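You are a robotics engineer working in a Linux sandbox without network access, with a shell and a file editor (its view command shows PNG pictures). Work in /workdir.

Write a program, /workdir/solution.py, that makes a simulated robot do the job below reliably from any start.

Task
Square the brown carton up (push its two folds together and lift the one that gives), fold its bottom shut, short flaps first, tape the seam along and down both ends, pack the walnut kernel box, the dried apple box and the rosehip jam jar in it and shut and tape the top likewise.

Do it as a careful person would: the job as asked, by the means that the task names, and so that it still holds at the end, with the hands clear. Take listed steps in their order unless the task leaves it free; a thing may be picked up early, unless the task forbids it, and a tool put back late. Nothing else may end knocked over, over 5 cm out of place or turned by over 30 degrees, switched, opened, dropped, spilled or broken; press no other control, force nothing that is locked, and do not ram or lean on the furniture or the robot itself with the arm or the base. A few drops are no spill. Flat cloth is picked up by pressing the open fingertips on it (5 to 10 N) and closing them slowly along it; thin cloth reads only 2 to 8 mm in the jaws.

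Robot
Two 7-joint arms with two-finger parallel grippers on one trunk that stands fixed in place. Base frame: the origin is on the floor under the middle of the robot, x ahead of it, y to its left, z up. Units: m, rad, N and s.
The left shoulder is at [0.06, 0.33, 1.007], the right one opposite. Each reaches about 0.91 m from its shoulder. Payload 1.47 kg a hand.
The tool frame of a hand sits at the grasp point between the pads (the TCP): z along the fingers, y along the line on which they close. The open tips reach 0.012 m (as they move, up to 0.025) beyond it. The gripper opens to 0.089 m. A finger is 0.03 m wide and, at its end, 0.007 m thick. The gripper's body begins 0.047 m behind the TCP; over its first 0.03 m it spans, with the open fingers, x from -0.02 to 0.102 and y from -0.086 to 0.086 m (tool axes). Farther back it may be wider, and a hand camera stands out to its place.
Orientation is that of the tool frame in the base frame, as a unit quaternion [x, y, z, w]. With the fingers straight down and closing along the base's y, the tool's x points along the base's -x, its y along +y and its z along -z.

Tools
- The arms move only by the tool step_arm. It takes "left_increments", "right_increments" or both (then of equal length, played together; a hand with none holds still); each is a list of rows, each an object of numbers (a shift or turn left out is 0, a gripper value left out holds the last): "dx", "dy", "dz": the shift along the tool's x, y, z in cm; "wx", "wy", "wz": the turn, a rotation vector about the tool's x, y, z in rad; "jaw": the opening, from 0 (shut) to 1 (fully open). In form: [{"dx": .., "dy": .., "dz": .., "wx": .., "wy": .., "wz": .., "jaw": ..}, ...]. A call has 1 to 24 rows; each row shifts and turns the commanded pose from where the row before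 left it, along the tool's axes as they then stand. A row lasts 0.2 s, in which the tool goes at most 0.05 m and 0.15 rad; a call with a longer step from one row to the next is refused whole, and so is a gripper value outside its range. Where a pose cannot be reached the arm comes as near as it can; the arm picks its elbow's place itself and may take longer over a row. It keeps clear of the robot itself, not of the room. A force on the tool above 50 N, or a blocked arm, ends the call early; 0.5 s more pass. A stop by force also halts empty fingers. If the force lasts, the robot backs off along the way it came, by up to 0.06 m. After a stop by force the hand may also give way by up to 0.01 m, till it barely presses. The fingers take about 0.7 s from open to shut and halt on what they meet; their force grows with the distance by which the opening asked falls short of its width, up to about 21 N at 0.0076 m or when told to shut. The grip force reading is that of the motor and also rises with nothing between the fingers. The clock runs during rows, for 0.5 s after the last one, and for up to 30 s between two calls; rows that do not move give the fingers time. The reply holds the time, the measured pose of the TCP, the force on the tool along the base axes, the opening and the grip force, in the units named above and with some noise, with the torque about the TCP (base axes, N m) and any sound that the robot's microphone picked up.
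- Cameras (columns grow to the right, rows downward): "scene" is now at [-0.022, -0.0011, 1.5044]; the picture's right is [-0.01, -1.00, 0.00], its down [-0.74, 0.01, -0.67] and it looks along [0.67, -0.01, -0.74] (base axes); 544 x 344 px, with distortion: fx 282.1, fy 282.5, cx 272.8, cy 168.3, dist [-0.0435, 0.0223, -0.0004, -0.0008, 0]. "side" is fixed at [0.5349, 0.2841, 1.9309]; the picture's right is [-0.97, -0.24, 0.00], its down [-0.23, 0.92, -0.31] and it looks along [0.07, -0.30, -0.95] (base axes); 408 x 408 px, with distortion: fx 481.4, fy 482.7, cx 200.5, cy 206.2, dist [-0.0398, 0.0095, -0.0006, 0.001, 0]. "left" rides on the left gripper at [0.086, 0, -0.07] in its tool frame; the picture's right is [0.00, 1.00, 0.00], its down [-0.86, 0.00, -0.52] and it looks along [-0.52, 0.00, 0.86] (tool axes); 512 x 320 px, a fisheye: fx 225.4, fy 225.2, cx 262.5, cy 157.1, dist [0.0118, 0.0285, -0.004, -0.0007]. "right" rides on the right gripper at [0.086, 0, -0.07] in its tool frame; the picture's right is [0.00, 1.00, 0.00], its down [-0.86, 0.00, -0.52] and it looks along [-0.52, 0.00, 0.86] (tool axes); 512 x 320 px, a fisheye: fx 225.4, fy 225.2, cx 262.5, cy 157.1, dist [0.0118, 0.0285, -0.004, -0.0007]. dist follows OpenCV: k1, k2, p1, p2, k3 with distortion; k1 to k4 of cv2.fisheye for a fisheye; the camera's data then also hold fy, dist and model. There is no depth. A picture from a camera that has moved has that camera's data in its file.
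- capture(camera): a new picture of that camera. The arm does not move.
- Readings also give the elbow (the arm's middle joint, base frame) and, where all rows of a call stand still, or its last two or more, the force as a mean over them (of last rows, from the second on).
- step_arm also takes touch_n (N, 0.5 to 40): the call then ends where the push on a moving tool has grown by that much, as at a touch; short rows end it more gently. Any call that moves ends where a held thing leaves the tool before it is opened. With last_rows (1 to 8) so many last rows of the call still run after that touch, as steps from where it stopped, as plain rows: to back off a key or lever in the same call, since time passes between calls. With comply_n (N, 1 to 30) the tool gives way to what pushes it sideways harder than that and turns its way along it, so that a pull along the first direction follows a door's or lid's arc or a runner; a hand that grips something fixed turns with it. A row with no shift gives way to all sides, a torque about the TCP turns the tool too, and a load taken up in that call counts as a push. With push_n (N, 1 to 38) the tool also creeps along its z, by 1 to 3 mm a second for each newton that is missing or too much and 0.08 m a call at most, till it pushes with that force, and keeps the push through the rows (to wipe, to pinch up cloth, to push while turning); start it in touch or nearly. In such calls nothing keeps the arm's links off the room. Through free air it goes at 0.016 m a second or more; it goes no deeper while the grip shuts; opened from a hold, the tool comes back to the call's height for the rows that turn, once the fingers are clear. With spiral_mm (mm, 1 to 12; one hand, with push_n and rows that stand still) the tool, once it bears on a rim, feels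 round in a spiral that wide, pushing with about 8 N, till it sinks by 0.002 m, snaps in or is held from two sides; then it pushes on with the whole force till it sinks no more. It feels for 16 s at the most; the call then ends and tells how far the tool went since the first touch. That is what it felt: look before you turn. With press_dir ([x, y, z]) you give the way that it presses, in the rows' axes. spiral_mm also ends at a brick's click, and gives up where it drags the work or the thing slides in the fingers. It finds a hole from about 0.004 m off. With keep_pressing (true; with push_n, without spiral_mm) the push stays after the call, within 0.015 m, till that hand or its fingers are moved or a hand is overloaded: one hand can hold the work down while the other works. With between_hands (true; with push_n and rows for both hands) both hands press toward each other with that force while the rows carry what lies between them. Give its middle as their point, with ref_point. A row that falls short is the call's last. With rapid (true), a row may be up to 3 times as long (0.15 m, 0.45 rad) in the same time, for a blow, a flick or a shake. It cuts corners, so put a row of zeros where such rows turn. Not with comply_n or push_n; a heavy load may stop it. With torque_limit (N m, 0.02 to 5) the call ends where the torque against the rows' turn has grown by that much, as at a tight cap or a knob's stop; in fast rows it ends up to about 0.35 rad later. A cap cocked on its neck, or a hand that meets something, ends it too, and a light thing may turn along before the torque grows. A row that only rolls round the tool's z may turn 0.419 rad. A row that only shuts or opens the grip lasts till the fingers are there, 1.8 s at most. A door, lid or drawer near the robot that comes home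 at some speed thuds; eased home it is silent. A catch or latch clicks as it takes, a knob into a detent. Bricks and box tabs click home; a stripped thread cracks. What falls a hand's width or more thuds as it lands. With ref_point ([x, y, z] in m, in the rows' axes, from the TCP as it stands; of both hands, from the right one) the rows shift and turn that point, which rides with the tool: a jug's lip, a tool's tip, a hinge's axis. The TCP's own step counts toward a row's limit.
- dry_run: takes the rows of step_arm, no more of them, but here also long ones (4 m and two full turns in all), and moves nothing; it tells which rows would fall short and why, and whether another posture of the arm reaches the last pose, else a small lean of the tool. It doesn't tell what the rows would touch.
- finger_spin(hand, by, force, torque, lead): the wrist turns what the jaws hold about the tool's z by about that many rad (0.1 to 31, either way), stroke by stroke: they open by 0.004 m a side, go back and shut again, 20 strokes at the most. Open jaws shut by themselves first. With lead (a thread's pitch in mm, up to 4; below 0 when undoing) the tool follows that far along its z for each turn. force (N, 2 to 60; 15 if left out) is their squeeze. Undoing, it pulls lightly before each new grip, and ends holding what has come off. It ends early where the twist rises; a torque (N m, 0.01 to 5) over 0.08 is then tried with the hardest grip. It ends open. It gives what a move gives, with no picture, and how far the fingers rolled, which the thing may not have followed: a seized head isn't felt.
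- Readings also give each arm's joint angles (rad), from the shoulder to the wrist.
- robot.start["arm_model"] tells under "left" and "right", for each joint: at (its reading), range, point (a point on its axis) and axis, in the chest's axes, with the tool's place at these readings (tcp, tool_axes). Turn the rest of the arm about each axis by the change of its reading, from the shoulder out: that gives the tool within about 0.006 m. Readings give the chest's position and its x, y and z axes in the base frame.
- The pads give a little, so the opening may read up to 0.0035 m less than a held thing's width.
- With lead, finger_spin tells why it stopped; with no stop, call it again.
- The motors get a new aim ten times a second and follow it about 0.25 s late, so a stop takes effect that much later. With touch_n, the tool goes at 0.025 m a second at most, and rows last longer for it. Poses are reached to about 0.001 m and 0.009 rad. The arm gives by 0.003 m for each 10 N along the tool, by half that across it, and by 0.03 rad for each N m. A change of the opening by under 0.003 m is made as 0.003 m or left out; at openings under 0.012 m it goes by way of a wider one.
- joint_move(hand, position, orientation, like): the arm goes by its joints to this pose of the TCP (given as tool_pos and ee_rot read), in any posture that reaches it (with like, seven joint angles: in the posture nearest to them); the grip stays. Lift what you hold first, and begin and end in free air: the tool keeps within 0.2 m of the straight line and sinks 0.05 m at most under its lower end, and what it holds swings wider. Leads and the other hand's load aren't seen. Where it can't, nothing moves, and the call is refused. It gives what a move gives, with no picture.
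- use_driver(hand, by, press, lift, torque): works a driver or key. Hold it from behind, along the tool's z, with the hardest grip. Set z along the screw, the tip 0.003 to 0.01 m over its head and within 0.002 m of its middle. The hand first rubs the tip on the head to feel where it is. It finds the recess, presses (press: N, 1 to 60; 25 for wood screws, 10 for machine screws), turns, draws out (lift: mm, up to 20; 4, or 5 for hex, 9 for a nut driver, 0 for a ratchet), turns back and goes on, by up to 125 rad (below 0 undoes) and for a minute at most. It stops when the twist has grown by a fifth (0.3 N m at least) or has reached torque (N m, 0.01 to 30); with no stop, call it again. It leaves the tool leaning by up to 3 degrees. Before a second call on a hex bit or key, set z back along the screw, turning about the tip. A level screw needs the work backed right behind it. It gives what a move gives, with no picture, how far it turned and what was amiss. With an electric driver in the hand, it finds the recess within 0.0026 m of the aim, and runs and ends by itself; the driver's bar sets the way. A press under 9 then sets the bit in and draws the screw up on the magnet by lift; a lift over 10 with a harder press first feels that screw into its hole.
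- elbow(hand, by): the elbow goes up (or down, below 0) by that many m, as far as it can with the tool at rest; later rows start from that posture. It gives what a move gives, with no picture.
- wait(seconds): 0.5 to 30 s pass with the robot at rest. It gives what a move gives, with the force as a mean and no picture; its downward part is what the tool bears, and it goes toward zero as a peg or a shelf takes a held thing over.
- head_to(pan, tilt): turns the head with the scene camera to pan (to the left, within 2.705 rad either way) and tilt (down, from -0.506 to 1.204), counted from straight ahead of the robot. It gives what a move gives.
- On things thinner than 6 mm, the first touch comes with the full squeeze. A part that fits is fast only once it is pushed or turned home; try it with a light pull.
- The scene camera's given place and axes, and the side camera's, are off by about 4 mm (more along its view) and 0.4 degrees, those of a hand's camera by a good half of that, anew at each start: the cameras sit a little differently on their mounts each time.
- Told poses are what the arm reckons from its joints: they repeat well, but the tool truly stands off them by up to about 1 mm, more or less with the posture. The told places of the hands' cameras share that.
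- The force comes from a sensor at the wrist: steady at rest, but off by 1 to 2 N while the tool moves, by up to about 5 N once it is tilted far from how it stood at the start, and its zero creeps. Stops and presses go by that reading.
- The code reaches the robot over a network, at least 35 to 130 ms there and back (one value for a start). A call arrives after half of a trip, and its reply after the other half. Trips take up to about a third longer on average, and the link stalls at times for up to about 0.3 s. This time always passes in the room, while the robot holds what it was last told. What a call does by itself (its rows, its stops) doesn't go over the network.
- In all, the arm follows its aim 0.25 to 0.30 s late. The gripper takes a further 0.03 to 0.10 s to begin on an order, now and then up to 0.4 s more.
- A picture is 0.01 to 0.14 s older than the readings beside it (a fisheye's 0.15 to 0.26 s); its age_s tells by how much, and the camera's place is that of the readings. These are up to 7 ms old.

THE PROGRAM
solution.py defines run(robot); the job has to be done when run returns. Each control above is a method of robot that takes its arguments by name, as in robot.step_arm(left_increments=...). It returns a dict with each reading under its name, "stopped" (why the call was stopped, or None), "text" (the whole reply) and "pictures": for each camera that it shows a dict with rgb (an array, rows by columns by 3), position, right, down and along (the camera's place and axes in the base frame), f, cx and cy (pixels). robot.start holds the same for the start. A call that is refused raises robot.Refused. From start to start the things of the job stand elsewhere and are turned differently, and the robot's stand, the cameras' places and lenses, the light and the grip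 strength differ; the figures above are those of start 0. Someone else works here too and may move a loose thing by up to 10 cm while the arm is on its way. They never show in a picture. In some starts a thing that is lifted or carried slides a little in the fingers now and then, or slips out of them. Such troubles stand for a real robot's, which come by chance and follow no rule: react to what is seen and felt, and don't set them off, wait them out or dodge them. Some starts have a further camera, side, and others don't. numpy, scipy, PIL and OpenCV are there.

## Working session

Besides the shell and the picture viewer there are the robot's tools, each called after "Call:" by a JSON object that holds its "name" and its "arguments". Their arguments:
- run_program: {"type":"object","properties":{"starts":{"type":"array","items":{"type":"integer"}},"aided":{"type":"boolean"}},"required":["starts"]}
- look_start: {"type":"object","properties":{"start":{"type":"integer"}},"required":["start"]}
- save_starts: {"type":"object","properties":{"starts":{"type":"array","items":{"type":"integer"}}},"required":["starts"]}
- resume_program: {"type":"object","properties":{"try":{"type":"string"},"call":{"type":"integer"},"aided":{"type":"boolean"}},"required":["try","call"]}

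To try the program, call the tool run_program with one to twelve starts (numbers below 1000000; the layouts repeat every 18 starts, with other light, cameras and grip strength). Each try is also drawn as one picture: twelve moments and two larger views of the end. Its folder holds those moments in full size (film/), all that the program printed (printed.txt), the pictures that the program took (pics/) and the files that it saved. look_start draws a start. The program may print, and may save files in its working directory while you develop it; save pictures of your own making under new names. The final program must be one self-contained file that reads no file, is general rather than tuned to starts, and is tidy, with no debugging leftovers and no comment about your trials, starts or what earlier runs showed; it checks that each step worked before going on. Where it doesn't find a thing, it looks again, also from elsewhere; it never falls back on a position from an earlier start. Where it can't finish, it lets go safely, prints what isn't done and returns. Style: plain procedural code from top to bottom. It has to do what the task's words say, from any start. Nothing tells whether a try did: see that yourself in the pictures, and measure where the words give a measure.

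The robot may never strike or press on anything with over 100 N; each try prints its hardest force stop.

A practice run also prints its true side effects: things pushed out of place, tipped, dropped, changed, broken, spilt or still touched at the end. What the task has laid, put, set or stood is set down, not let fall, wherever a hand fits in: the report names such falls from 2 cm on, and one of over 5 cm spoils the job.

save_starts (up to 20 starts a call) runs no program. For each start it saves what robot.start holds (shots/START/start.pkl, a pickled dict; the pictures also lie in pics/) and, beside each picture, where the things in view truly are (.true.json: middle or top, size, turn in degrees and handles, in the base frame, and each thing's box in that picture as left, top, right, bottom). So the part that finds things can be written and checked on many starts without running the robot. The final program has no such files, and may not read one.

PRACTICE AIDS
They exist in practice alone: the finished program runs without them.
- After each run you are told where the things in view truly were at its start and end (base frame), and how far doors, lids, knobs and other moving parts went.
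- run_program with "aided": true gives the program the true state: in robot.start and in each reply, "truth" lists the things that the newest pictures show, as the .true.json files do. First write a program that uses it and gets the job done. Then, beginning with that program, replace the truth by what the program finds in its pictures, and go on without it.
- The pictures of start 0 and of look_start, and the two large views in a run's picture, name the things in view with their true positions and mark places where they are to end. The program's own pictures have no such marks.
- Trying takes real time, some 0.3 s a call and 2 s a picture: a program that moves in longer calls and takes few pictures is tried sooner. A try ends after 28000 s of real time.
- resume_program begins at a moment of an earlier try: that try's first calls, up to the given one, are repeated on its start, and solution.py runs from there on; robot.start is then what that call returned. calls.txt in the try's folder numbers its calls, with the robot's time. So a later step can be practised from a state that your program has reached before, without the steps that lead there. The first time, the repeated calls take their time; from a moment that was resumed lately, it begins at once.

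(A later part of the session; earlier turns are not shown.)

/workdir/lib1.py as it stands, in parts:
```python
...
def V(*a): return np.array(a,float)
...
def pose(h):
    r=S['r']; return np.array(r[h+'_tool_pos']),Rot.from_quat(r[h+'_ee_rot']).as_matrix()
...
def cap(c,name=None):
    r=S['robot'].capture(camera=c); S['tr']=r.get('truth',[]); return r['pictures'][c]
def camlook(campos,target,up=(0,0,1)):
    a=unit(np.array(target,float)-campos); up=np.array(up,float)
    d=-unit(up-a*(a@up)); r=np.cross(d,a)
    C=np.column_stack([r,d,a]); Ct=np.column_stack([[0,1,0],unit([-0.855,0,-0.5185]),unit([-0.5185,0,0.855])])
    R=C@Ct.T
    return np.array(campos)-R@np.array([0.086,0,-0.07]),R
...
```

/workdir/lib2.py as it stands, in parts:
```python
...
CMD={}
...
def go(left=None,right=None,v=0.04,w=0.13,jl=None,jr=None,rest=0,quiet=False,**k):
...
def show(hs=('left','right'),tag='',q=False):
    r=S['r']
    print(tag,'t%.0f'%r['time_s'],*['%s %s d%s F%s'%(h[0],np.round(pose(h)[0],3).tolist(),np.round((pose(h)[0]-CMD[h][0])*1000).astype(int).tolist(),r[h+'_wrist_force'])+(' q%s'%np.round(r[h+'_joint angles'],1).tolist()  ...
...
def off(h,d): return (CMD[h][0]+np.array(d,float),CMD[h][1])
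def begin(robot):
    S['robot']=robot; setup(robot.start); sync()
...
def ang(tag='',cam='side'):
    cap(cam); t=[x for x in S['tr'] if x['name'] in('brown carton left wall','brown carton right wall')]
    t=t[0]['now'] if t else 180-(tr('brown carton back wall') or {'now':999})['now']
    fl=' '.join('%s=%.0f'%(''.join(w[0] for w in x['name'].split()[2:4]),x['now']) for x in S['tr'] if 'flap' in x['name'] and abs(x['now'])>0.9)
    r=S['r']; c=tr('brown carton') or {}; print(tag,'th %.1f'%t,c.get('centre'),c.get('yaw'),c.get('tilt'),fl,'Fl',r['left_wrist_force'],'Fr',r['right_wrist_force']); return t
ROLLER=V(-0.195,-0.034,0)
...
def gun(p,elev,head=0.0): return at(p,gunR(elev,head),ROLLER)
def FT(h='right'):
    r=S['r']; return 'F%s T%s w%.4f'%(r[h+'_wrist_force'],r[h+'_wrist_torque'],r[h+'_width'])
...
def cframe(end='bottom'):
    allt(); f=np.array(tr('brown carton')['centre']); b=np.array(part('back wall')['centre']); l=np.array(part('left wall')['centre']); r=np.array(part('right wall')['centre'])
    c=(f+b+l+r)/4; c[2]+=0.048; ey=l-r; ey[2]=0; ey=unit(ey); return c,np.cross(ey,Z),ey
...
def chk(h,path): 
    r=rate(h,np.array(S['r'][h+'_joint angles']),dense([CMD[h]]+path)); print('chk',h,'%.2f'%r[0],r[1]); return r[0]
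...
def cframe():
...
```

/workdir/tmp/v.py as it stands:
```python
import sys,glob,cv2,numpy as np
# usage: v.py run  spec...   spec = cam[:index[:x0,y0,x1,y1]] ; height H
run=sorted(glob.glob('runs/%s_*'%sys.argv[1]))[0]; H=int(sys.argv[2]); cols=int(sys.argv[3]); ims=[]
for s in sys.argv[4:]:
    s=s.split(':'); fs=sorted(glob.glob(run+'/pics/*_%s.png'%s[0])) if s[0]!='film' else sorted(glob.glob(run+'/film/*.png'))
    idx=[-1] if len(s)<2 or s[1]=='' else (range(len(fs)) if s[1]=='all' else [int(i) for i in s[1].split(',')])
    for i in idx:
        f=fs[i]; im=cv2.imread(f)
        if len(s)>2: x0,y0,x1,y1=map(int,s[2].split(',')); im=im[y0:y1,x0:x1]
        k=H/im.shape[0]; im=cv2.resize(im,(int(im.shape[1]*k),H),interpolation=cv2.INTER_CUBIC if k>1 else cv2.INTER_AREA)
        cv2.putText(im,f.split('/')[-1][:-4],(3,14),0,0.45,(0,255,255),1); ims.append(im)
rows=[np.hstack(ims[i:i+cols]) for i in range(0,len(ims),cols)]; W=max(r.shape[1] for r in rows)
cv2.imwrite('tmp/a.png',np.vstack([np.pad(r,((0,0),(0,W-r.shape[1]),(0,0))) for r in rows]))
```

View /workdir/tmp/a.png

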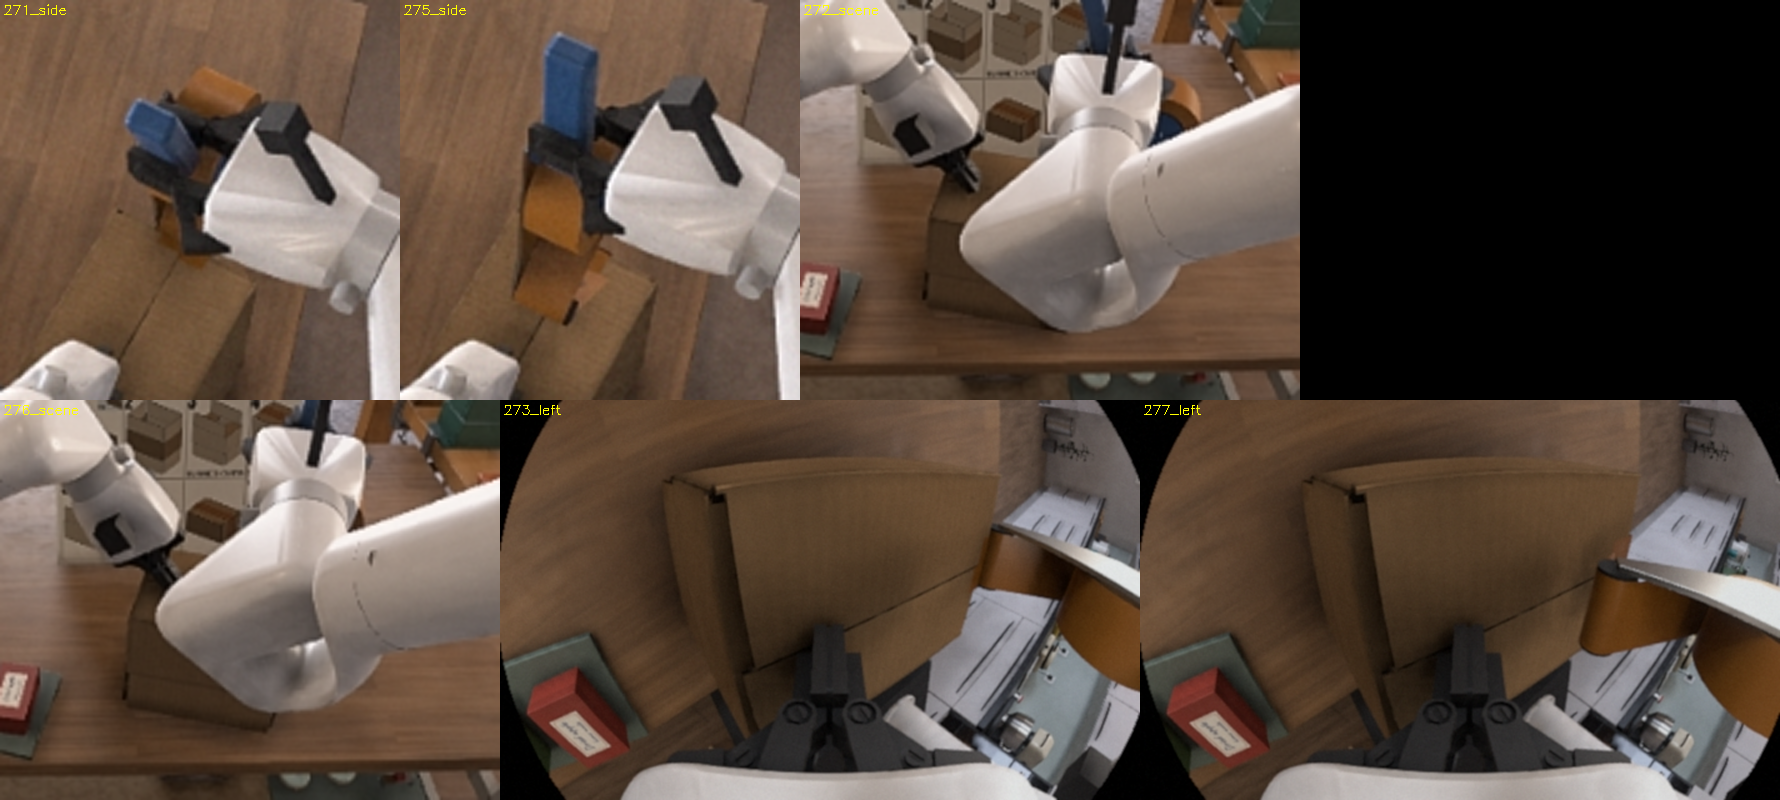

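```bash
cd /workdir; python3 tmp/v.py 034 500 3 side:-2,-1:180,85,260,165 left:-1:320,80,460,220
```

```text
(no output)
```

View /workdir/tmp/a.png

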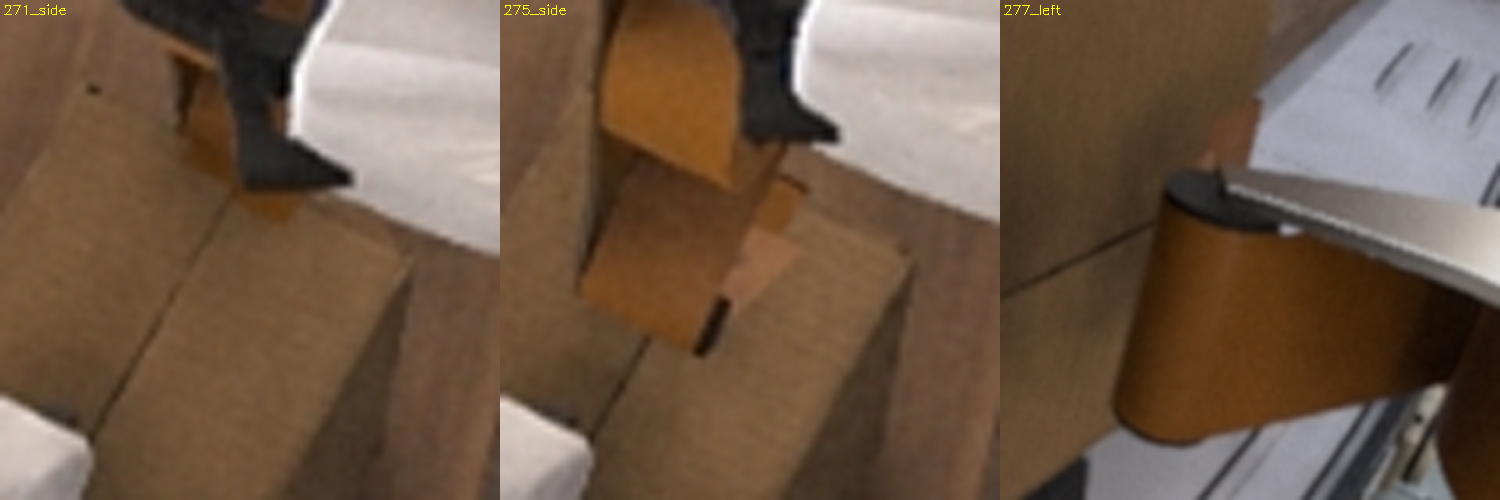

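```bash
cd /workdir
cat > tmp/e1.py <<'E'
def run(robot):
    begin(robot); c,ex,ey=cframe(); h=np.arctan2(ex[1],ex[0]); print(c,h)
    CMD['left']=off('left',[0,0,-0.006])
    G=lambda l,z,e:gun(c+l*ey+z*Z,e,h)
    go(None,G(-0.088,0.03,90),v=0.02,rest=2,quiet=True); print(FT())
    go(None,G(-0.088,0.010,90),v=0.005,rest=3,quiet=True); print(FT())
    for l in (-0.06,-0.03,0.0):
        go(None,G(l,0.010,90),v=0.01,rest=3,quiet=True); print(FT(),pose('right')[0]-CMD['right'][0])
    ang(); cap('left')
    go([off('left',[0,0,0.03]),off('left',[0,0.2,0.1])],v=0.03,quiet=True); ang('left off')
    for l in (0.03,0.06,0.085):
        go(None,G(l,0.010,90),v=0.01,rest=3,quiet=True); print(FT(),pose('right')[0]-CMD['right'][0])
    ang(); cap('left')
    go(None,G(0.085,0.04,90),v=0.005,rest=5,quiet=True); ang('away'); print(FT()); cap('left')
    go(None,G(0.13,0.04,90),v=0.01,rest=5,quiet=True); ang('away'); print(FT()); cap('left')
E
cat lib1.py lib2.py tmp/e1.py > solution.py
```

```text
(no output)
```

Call:
{"name": "resume_program", "arguments": {"try": "034_start0", "call": 231, "aided": true}}

```text
start 0: the program ran to its end; ended at 334 s after 21 calls; force stops 0; side effects: parcel gun is still touched; picture: runs/035_start0/film.png
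truly, at the start (base frame, m): brown carton middle [0.674, -0.18, 0.742], turned -90.0 degrees; walnut kernel box middle [0.626, 0.177, 0.769], turned -15.0 degrees; brown carton inside top [0.632, -0.18, 0.813], turned -90.0 degrees; dried apple box middle [0.601, 0.085, 0.767], turned -10.0 degrees; rosehip jam jar middle [0.65, 0.266, 0.781], turned -5.0 degrees; brown carton left bottom flap middle [0.595, -0.15, 0.748], turned to 0.0 degrees (shut 90.0, open 0.0); brown carton front bottom flap middle [0.591, -0.18, 0.742], turned to 0.0 degrees (shut 90.0, open 0.0); brown carton back bottom flap middle [0.591, -0.32, 0.751], turned to 0.0 degrees (shut 90.0, open 0.0); brown carton left wall middle [0.674, -0.15, 0.748], turned to 2.0 degrees (shut 90.0, open 0.0); brown carton back wall middle [0.674, -0.32, 0.751], turned to 178.0 degrees (shut 90.0, open 0.0)
truly, at the end (base frame, m): brown carton middle [0.581, -0.165, 0.859], turned -104.0 degrees; walnut kernel box middle [0.626, 0.177, 0.769], turned -15.0 degrees; dried apple box middle [0.601, 0.085, 0.767], turned -10.0 degrees; rosehip jam jar middle [0.65, 0.266, 0.781], turned -5.0 degrees; blue tape gun middle [0.673, -0.112, 1.081], turned 159.0 degrees; brown carton left wall middle [0.676, -0.087, 0.859], turned to 87.4 degrees (shut 90.0, open 0.0); brown carton left bottom flap middle [0.665, -0.121, 0.903], turned to 90.0 degrees (shut 90.0, open 0.0); brown carton front bottom flap middle [0.616, -0.174, 0.907], turned to 90.3 degrees (shut 90.0, open 0.0); brown carton back bottom flap middle [0.684, -0.197, 0.907], turned to 90.3 degrees (shut 90.0, open 0.0); brown carton right bottom flap middle [0.635, -0.25, 0.903], turned to 90.0 degrees (shut 90.0, open 0.0); produce board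 middle [0.625, 0.174, 0.744], turned -15.0 degrees; brown carton left top flap middle [0.676, -0.086, 0.779], turned to -1.2 degrees (shut 90.0, open 0.0); brown carton back wall middle [0.719, -0.206, 0.859], turned to 92.6 degrees (shut 90.0, open 0.0); brown carton right wall middle [0.625, -0.284, 0.859], turned to 87.4 degrees (shut 90.0, open 0.0); brown carton front top flap middle [0.582, -0.165, 0.775], turned to 1.1 degrees (shut 90.0, open 0.0); brown carton back top flap middle [0.718, -0.206, 0.775], turned to 1.7 degrees (shut 90.0, open 0.0)
truly, parts that move: brown carton left bottom flap turns from 90 (shut) to 0 (open) degrees: 0 at the start, 0 to 90 on the way, 90 at the end; brown carton front bottom flap turns from 90 (shut) to 0 (open) degrees: 0 at the start, 0 to 90.4 on the way, 90.3 at the end; brown carton back bottom flap turns from 90 (shut) to 0 (open) degrees: 0 at the start, 0 to 90.3 on the way, 90.3 at the end; brown carton left wall turns from 90 (shut) to 0 (open) degrees: 2 at the start, 2 to 87.5 on the way, 87.4 at the end; brown carton back wall turns from 90 (shut) to 0 (open) degrees: 178 at the start, 92.5 to 178 on the way, 92.6 at the end; brown carton right bottom flap turns from 90 (shut) to 0 (open) degrees: 89.6 at the start, 89.6 to 90.1 on the way, 90 at the end; brown carton left top flap turns from 90 (shut) to 0 (open) degrees: -1.2 at the start, -1.2 to -1.2 on the way, -1.2 at the end; brown carton front top flap turns from 90 (shut) to 0 (open) degrees: -0.3 at the start, -1 to 1.1 on the way, 1.1 at the end
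[ 0.6525 -0.186   0.907 ] -0.2443460952792062
F[-0.2, 0.7, -6.1] T[0.01, -0.29, -0.11] w0.0220
F[-1.3, -0.5, 8.8] T[0.25, -0.18, -0.1] w0.0220
F[-0.8, -0.8, 9.2] T[0.19, -0.32, -0.12] w0.0220 [-0.0001 -0.0008  0.01  ]
F[-0.5, -0.9, 8.1] T[0.16, -0.31, -0.09] w0.0220 [-0.     -0.0004  0.0099]
F[-0.8, -1.2, 9.0] T[0.18, -0.35, -0.07] w0.0220 [-0.0003 -0.001   0.0101]
 th 87.4 [0.584, -0.165, 0.859] -104.0 90 lb=90 fb=90 bb=90 rb=90 lt=-1 bt=4 Fl [-0.1, 1.7, 10.9] Fr [-0.8, -1.2, 9.0]
left off th 87.4 [0.582, -0.165, 0.859] -104.0 90 bb=90 rb=90 fb=90 lb=90 lt=-1 bt=2 Fl [0.1, 0.0, -0.7] Fr [-1.3, -0.6, 8.4]
F[-0.5, -0.4, 8.3] T[0.25, -0.38, -0.13] w0.0220 [-0.0003 -0.0008  0.0097]
F[-0.8, -0.6, 8.2] T[0.23, -0.32, -0.09] w0.0220 [-0.0003 -0.0014  0.0097]
F[-0.7, -0.5, 8.0] T[0.27, -0.35, -0.07] w0.0220 [-0.0006 -0.0009  0.0097]
 th 87.4 [0.582, -0.165, 0.859] -104.0 90 lb=90 fb=90 bb=90 rb=90 lt=-1 bt=2 Fl [0.1, 0.3, -0.4] Fr [-0.7, -0.5, 8.0]
away th 87.4 [0.581, -0.165, 0.859] -104.0 90 lb=90 fb=90 bb=90 rb=90 lt=-1 ft=1 bt=2 Fl [0.2, 0.1, -0.5] Fr [-0.4, 0.7, -5.9]
F[-0.4, 0.7, -5.9] T[0.02, -0.27, -0.1] w0.0220
away th 87.4 [0.581, -0.165, 0.859] -104.0 90 lb=90 fb=90 bb=90 rb=90 lt=-1 ft=1 Fl [0.2, 0.5, -0.3] Fr [-0.5, 0.6, -6.0]
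F[-0.5, 0.6, -6.0] T[0.02, -0.27, -0.07] w0.0220
```

```bash
cd /workdir; tail -8 runs/035_start0/calls.txt; python3 tmp/v.py 035 400 3 side:-4,-2,-1:130,50,280,200 left:0,-2,-1
```

```text
245 327.5 s capture
246 327.6 s capture
247 330.7 s step_arm
248 330.8 s capture
249 330.9 s capture
250 333.6 s step_arm
251 333.7 s capture
252 333.9 s capture
```

View /workdir/tmp/a.png

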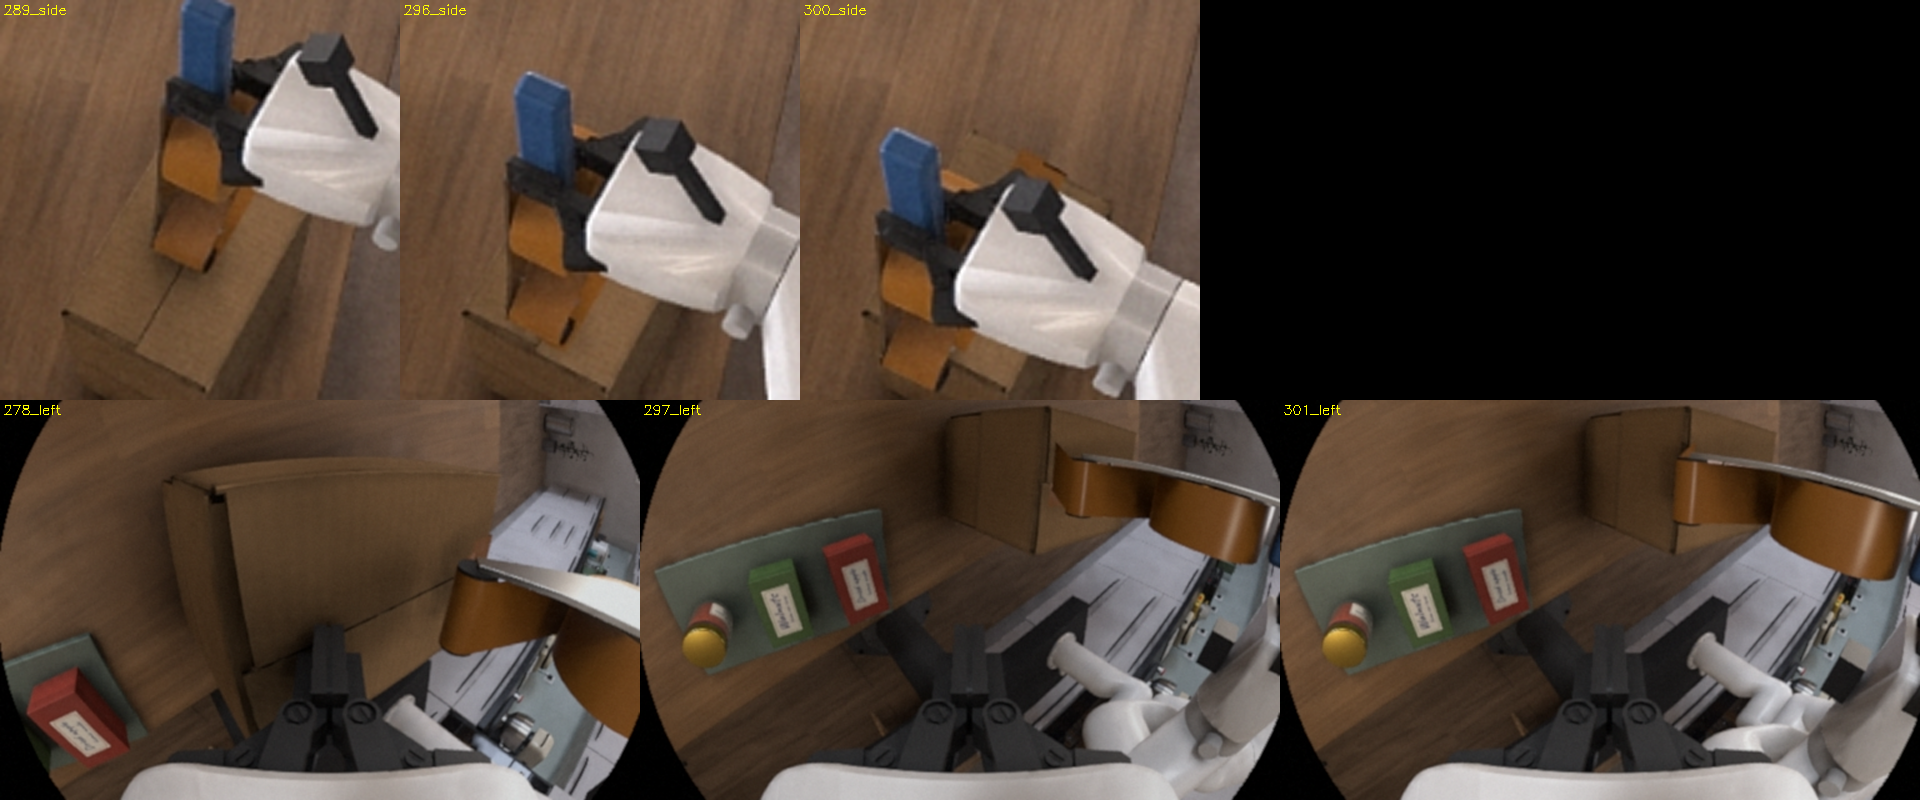

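```bash
cd /workdir
cat > tmp/e1.py <<'E'
def run(robot):
    begin(robot); c,ex,ey=cframe(); h=np.arctan2(ex[1],ex[0]); print(c,h)
    G=lambda l,z,e:gun(c+l*ey+z*Z,e,h)
    go(off('left',[-0.05,0.2,0.05]),quiet=True)
    t=camlook(V(0.66,0.30,0.92),c+0.1*ey-0.03*Z); go(t)
    print(chk('right',[G(0.122,0.03,35),G(0.122,-0.055,35),G(0.122,-0.055,70)]))
    go(None,[G(0.122,0.03,e) for e in (80,65,50,35)],v=0.03,quiet=True); show(q=True); cap('left')
    go(None,G(0.122,-0.055,35),v=0.01,rest=2); print(FT()); ang(); cap('left')
    go(None,G(0.112,-0.055,35),v=0.005,rest=2); print(FT()); ang(); cap('left')
    go(None,G(0.122,-0.055,35),v=0.005,rest=2,quiet=True)
    for e in (50,60,70):
        go(None,G(0.122,-0.055,e),v=0.02,rest=2); ang(e); cap('left')
    go(None,G(0.17,-0.055,70),v=0.01,rest=2); ang(); cap('left')
E
cat lib1.py lib2.py tmp/e1.py > solution.py
```

```text
(no output)
```

Call:
{"name": "resume_program", "arguments": {"try": "035_start0", "call": 252, "aided": true}}

```text
start 0: the program ran to its end; ended at 356 s after 24 calls; force stops 0; side effects: parcel gun is still touched; parcel jam is still touched; picture: runs/036_start0/film.png
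truly, at the start (base frame, m): brown carton middle [0.674, -0.18, 0.742], turned -90.0 degrees; walnut kernel box middle [0.626, 0.177, 0.769], turned -15.0 degrees; brown carton inside top [0.632, -0.18, 0.813], turned -90.0 degrees; dried apple box middle [0.601, 0.085, 0.767], turned -10.0 degrees; rosehip jam jar middle [0.65, 0.266, 0.781], turned -5.0 degrees; brown carton left bottom flap middle [0.595, -0.15, 0.748], turned to 0.0 degrees (shut 90.0, open 0.0); brown carton front bottom flap middle [0.591, -0.18, 0.742], turned to 0.0 degrees (shut 90.0, open 0.0); brown carton back bottom flap middle [0.591, -0.32, 0.751], turned to 0.0 degrees (shut 90.0, open 0.0); brown carton left wall middle [0.674, -0.15, 0.748], turned to 2.0 degrees (shut 90.0, open 0.0); brown carton back wall middle [0.674, -0.32, 0.751], turned to 178.0 degrees (shut 90.0, open 0.0)
truly, at the end (base frame, m): brown carton middle [0.574, -0.191, 0.859], turned -103.0 degrees; walnut kernel box middle [0.627, 0.176, 0.769], turned -16.0 degrees; brown carton inside top [0.644, -0.207, 0.901], turned -103.0 degrees; dried apple box middle [0.601, 0.085, 0.767], turned -10.0 degrees; rosehip jam jar middle [0.674, 0.25, 0.784], turned -13.0 degrees; blue tape gun middle [0.693, -0.023, 0.996], turned -106.0 degrees; produce board middle [0.626, 0.173, 0.744], turned -16.0 degrees; brown carton left bottom flap middle [0.656, -0.145, 0.903], turned to 90.0 degrees (shut 90.0, open 0.0); brown carton left wall middle [0.666, -0.111, 0.859], turned to 87.4 degrees (shut 90.0, open 0.0); brown carton front bottom flap middle [0.608, -0.199, 0.907], turned to 90.3 degrees (shut 90.0, open 0.0); brown carton back bottom flap middle [0.677, -0.221, 0.907], turned to 90.3 degrees (shut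 90.0, open 0.0); brown carton left top flap middle [0.666, -0.11, 0.779], turned to -1.2 degrees (shut 90.0, open 0.0); brown carton back wall middle [0.712, -0.229, 0.859], turned to 92.6 degrees (shut 90.0, open 0.0); brown carton right bottom flap middle [0.629, -0.275, 0.903], turned to 90.0 degrees (shut 90.0, open 0.0); brown carton front top flap middle [0.574, -0.191, 0.775], turned to 1.0 degrees (shut 90.0, open 0.0); brown carton right wall middle [0.62, -0.309, 0.859], turned to 87.4 degrees (shut 90.0, open 0.0)
truly, parts that move: brown carton left bottom flap turns from 90 (shut) to 0 (open) degrees: 0 at the start, 0 to 90 on the way, 90 at the end; brown carton front bottom flap turns from 90 (shut) to 0 (open) degrees: 0 at the start, 0 to 90.4 on the way, 90.3 at the end; brown carton back bottom flap turns from 90 (shut) to 0 (open) degrees: 0 at the start, 0 to 90.3 on the way, 90.3 at the end; brown carton left wall turns from 90 (shut) to 0 (open) degrees: 2 at the start, 2 to 87.5 on the way, 87.4 at the end; brown carton back wall turns from 90 (shut) to 0 (open) degrees: 178 at the start, 92.5 to 178 on the way, 92.6 at the end; brown carton right bottom flap turns from 90 (shut) to 0 (open) degrees: 90 at the start, 90 to 90.1 on the way, 90 at the end; brown carton left top flap turns from 90 (shut) to 0 (open) degrees: -1.2 at the start, -1.2 to -1.2 on the way, -1.2 at the end; brown carton front top flap turns from 90 (shut) to 0 (open) degrees: -0.9 at the start, -0.9 to 1.1 on the way, 1 at the end
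[ 0.65   -0.1855  0.907 ] -0.2443460952792062
 t340 l [0.668, 0.196, 0.899] d[4, -4, 28] F[-4.8, 1.2, 43.9]
chk right -15.25 err
-15.247261370479787
 t343 l [0.668, 0.198, 0.898] d[4, -3, 26] F[-5.1, 3.6, 43.4] q[-0.7, 1.3, 0.8, 1.4, 1.0, 1.4, -2.3] r [0.7, 0.022, 1.111] d[0, 0, 0] F[-0.7, 1.2, -6.4] q[0.8, 1.3, 0.4, 0.4, 1.1, -1.2, -2.2] right hand out of reach, approached as far as the arm can: row 8 (row 8: the arm is stretched; short
 t345 r [0.702, 0.027, 1.092] d[0, 0, 0] F[-0.3, 0.8, -6.0] right hand out of reach, approached as far as the arm can: row 3 (row 3: the arm is stretched; short
F[-0.3, 0.8, -6.0] T[0.21, -0.33, -0.11] w0.0220
 th 87.4 [0.581, -0.165, 0.859] -104.0 90 lb=90 fb=90 bb=90 lt=-1 rb=90 ft=1 Fl [-4.8, 3.5, 43.2] Fr [-0.3, 0.8, -6.0]
 t347 r [0.702, 0.031, 1.074] d[0, 0, 0] F[-0.5, 0.7, -6.1] right hand out of reach, approached as far as the arm can: row 5 (row 5: the arm is stretched; short
F[-0.5, 0.7, -6.1] T[0.23, -0.34, -0.08] w0.0220
 th 87.4 [0.579, -0.172, 0.859] -104.0 90 lb=90 fb=90 bb=90 lt=-1 rb=90 ft=1 Fl [-4.7, 4.0, 43.1] Fr [-0.5, 0.7, -6.1]
 t350 r [0.704, 0.03, 1.022] d[0, 1, -1] F[-0.4, 0.5, -6.1]
50 th 87.4 [0.578, -0.174, 0.859] -104.0 90 lb=90 fb=90 bb=90 lt=-1 rb=90 ft=1 Fl [-3.7, 4.7, 42.6] Fr [-0.4, 0.5, -6.1]
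 t352 r [0.696, -0.001, 1.038] d[0, 0, 0] F[-0.5, 0.7, -6.0]
60 th 87.4 [0.578, -0.175, 0.859] -103.0 90 lb=90 fb=90 bb=90 lt=-1 rb=90 ft=1 Fl [-3.0, 4.9, 42.4] Fr [-0.5, 0.7, -6.0]
 t353 r [0.688, -0.034, 1.046] d[0, 0, 0] F[-0.3, 0.9, -6.2]
70 th 87.4 [0.574, -0.191, 0.859] -103.0 90 lb=90 fb=90 bb=90 lt=-1 rb=90 ft=1 Fl [-3.9, 5.4, 42.5] Fr [-0.3, 0.9, -6.2]
 t356 r [0.7, 0.013, 1.047] d[0, 0, 0] F[-0.6, 0.7, -6.2] heard: snap
 th 87.4 [0.574, -0.191, 0.859] -103.0 90 lb=90 fb=90 bb=90 lt=-1 rb=90 ft=1 Fl [-3.5, 6.5, 42.2] Fr [-0.6, 0.7, -6.2]
```

```bash
cd /workdir; tail -12 runs/036_start0/calls.txt | tr '\n' ';'; python3 tmp/v.py 036 330 4 left:all:150,20,380,250
```

```text
265 349.9 s step_arm;266 350.1 s capture;267 350.2 s capture;268 351.6 s step_arm;269 351.8 s capture;270 351.9 s capture;271 353.4 s step_arm;272 353.5 s capture;273 353.6 s capture;274 355.7 s step_arm;275 355.8 s capture;276 355.9 s capture;
```

View /workdir/tmp/a.png

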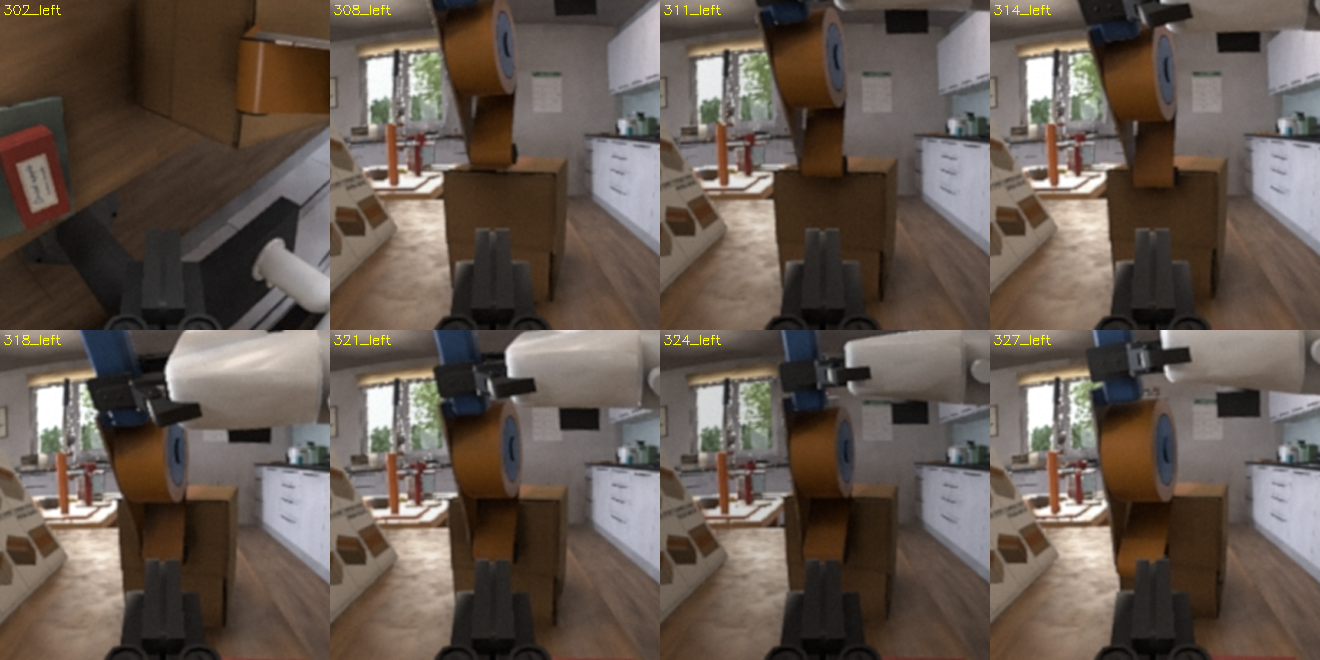

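```bash
cd /workdir; cat > tmp/e1.py <<'E'
def run(robot):
    begin(robot)
    go(off('left',[0,0,0.06]),off('right',[0,0,0.15]),quiet=True)
    go(None,off('right',[-0.05,-0.5,0.0]),quiet=True)
    c,ex,ey=cframe(); cap('left'); cap('scene')
    go(off('left',[0,-0.08,0.03]),quiet=True); cap('left')
    go(None,gun(c-0.25*ey+0.05*ex,90,np.radians(40)),quiet=True)
    go(None,camlook(c-0.28*ey-0.05*ex+0.12*Z,c-0.1*ey-0.05*Z,up=(1,0,0))); cap('right')
E
sed -i '/gun(c-0.25/d;/camlook/d' tmp/e1.py
cat lib1.py lib2.py tmp/e1.py > solution.py
```

```text
(no output)
```

Call:
{"name": "resume_program", "arguments": {"try": "036_start0", "call": 276, "aided": true}}

```text
start 0: the program ran to its end; ended at 365 s after 7 calls; force stops 0; side effects: parcel gun is still touched; picture: runs/037_start0/film.png
truly, at the start (base frame, m): brown carton middle [0.674, -0.18, 0.742], turned -90.0 degrees; walnut kernel box middle [0.626, 0.177, 0.769], turned -15.0 degrees; brown carton inside top [0.632, -0.18, 0.813], turned -90.0 degrees; dried apple box middle [0.601, 0.085, 0.767], turned -10.0 degrees; rosehip jam jar middle [0.65, 0.266, 0.781], turned -5.0 degrees; brown carton left bottom flap middle [0.595, -0.15, 0.748], turned to 0.0 degrees (shut 90.0, open 0.0); brown carton front bottom flap middle [0.591, -0.18, 0.742], turned to 0.0 degrees (shut 90.0, open 0.0); brown carton back bottom flap middle [0.591, -0.32, 0.751], turned to 0.0 degrees (shut 90.0, open 0.0); brown carton left wall middle [0.674, -0.15, 0.748], turned to 2.0 degrees (shut 90.0, open 0.0); brown carton back wall middle [0.674, -0.32, 0.751], turned to 178.0 degrees (shut 90.0, open 0.0)
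truly, at the end (base frame, m): brown carton middle [0.577, -0.179, 0.859], turned -104.0 degrees; walnut kernel box middle [0.627, 0.176, 0.769], turned -16.0 degrees; brown carton inside top [0.647, -0.196, 0.901], turned -104.0 degrees; dried apple box middle [0.601, 0.085, 0.767], turned -10.0 degrees; rosehip jam jar middle [0.674, 0.247, 0.781], turned -11.0 degrees; blue tape gun middle [0.642, -0.526, 1.102], turned -107.0 degrees; produce board middle [0.626, 0.173, 0.744], turned -16.0 degrees; brown carton left wall middle [0.67, -0.1, 0.859], turned to 87.4 degrees (shut 90.0, open 0.0); brown carton left bottom flap middle [0.66, -0.135, 0.903], turned to 90.0 degrees (shut 90.0, open 0.0); brown carton left top flap middle [0.67, -0.1, 0.779], turned to -1.2 degrees (shut 90.0, open 0.0); brown carton front bottom flap middle [0.612, -0.188, 0.907], turned to 90.3 degrees (shut 90.0, open 0.0); brown carton back bottom flap middle [0.68, -0.211, 0.907], turned to 90.3 degrees (shut 90.0, open 0.0); brown carton right bottom flap middle [0.632, -0.264, 0.903], turned to 90.0 degrees (shut 90.0, open 0.0); brown carton right wall middle [0.622, -0.298, 0.859], turned to 87.4 degrees (shut 90.0, open 0.0); brown carton back wall middle [0.715, -0.219, 0.859], turned to 92.6 degrees (shut 90.0, open 0.0); brown carton front top flap middle [0.577, -0.18, 0.775], turned to 1.0 degrees (shut 90.0, open 0.0)
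truly, parts that move: brown carton left bottom flap turns from 90 (shut) to 0 (open) degrees: 0 at the start, 0 to 90 on the way, 90 at the end; brown carton front bottom flap turns from 90 (shut) to 0 (open) degrees: 0 at the start, 0 to 90.3 on the way, 90.3 at the end; brown carton back bottom flap turns from 90 (shut) to 0 (open) degrees: 0 at the start, 0 to 90.3 on the way, 90.3 at the end; brown carton left wall turns from 90 (shut) to 0 (open) degrees: 2 at the start, 2 to 87.4 on the way, 87.4 at the end; brown carton back wall turns from 90 (shut) to 0 (open) degrees: 178 at the start, 92.6 to 178 on the way, 92.6 at the end; brown carton right bottom flap turns from 90 (shut) to 0 (open) degrees: 90 at the start, 90 to 90 on the way, 90 at the end; brown carton left top flap turns from 90 (shut) to 0 (open) degrees: -1.2 at the start, -1.2 to -1.2 on the way, -1.2 at the end; brown carton right wall turns from 90 (shut) to 0 (open) degrees: 87.4 at the start, 87.4 to 87.4 on the way, 87.4 at the end
```

```bash
cd /workdir; python3 tmp/v.py 037 450 3 left:-1:150,40,380,270 side:-1:130,50,280,200 scene:-1:240,80,400,220
```

```text
(no output)
```

View /workdir/tmp/a.png

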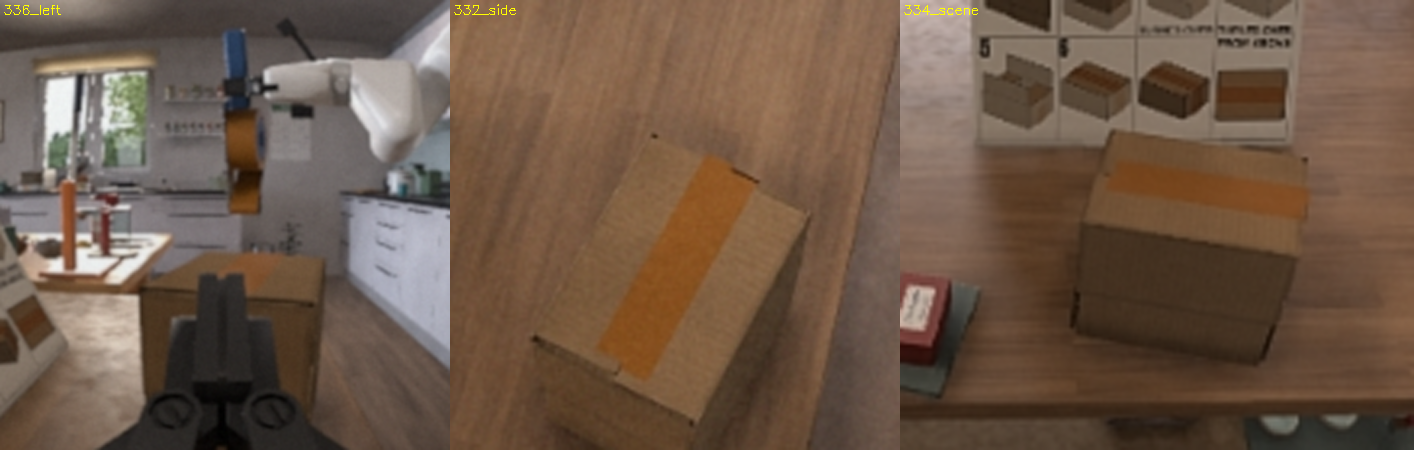

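```bash
cd /workdir
cat tmp/lay.py; python3 tmp/lay.py; python3 - <<'E'
import json,glob,numpy as np
for s in range(18):
    T={}
    for f in glob.glob('/workdir/shots/%d/pics/*.true.json'%s):
        for t in json.load(open(f))['things']: T[t['name']]=t
    o=[]
    for n in ('brown carton','blue tape gun','produce board','walnut kernel box','dried apple box','rosehip jam jar'):
        t=T.get(n); o.append('%s %s'%(n.split()[1][:3],'%.2f %.2f %4.0f'%(*t['centre'][:2],t['yaw']) if t else '-'))
    print(s,' | '.join(o))
E
```

```text
import sys; sys.path.insert(0,"/workdir")
from kin import *
ims=[]
for s in range(18):
    st=pickle.load(open('shots/%d/start.pkl'%s,'rb')); pic=st['pictures']['side']
    im=ortho(pic,[0,0,0.74],[0,-1,0],[1,0,0],(-0.45,0.8),(0.4,1.12),res=0.0035,grid=0)
    for x in (0.5,0.6,0.7,0.8,0.9):
        for y in np.arange(-0.4,0.71,0.1): cv2.circle(im,(int((y+0.45)/0.0035),int((1.12-x)/0.0035)),1,(0,255,0) if abs(y)>0.01 else (0,0,255),-1)
    cv2.putText(im,str(s),(3,14),0,0.5,(0,255,255),2); ims.append(im)
ims+=[ims[0]*0]*2
cv2.imwrite('tmp/a.png',np.vstack([np.hstack(ims[i:i+4]) for i in range(0,20,4)]))
0 car 0.67 -0.18  -90 | tap - | boa - | ker 0.63 0.18  -15 | app 0.60 0.09  -10 | jam 0.65 0.27   -5
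1 car 0.66 -0.25  -67 | tap - | boa - | ker 0.69 0.06  137 | app 0.75 0.13  142 | jam 0.63 -0.01  147
2 car - | tap - | boa 0.60 0.23    0 | ker 0.60 0.24    0 | app 0.60 0.14    5 | jam 0.60 0.33   10
3 car 0.64 -0.22  -78 | tap - | boa - | ker 0.76 0.14   -5 | app 0.75 0.05    0 | jam 0.76 0.24    5
4 car 0.64 -0.19  -84 | tap - | boa 0.71 0.19    2 | ker 0.71 0.20    2 | app 0.71 0.10    7 | jam 0.70 0.29   12
5 car - | tap - | boa - | ker 0.73 0.19 -136 | app 0.67 0.25 -130 | jam 0.80 0.12 -126
6 car 0.67 -0.17  -85 | tap 0.70 -0.50    4 | boa - | ker 0.72 0.14  174 | app 0.73 0.23  180 | jam 0.71 0.05 -176
7 car 0.66 -0.18  -85 | tap - | boa - | ker 0.82 0.16  102 | app 0.91 0.18  108 | jam 0.73 0.14  112
8 car 0.63 -0.27  -62 | tap 0.73 -0.63   18 | boa - | ker 0.71 0.07   35 | app 0.77 -0.01   40 | jam 0.66 0.14   45
9 car 0.66 -0.22  -97 | tap - | boa - | ker 0.78 0.16  -14 | app 0.76 0.07   -9 | jam 0.80 0.25   -4
10 car - | tap - | boa 0.66 0.13  -82 | ker 0.66 0.13  -82 | app 0.57 0.11  -76 | jam 0.76 0.14  -72
11 car 0.67 -0.13  -81 | tap - | boa - | ker 0.70 0.22 -149 | app 0.65 0.30 -144 | jam 0.74 0.14 -139
12 car - | tap 0.69 -0.52   -6 | boa - | ker 0.71 0.03  -99 | app 0.62 0.05  -94 | jam 0.80 0.02  -89
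13 car 0.65 -0.19  -72 | tap - | boa - | ker 0.71 0.09  -12 | app 0.69 -0.01   -6 | jam 0.73 0.18   -2
14 car 0.65 -0.12  -89 | tap - | boa - | ker 0.65 0.15  -28 | app 0.61 0.07  -22 | jam 0.69 0.23  -18
15 car 0.62 -0.20  -79 | tap - | boa 0.77 0.10  -25 | ker 0.77 0.10  -26 | app 0.73 0.02  -20 | jam 0.81 0.19  -15
16 car 0.63 -0.19  -84 | tap - | boa - | ker 0.77 0.09   13 | app 0.80 -0.01   19 | jam 0.75 0.18   23
17 car 0.66 -0.15  -84 | tap 0.70 -0.54   18 | boa - | ker 0.70 0.09  114 | app 0.79 0.13  119 | jam 0.62 0.06  124
```

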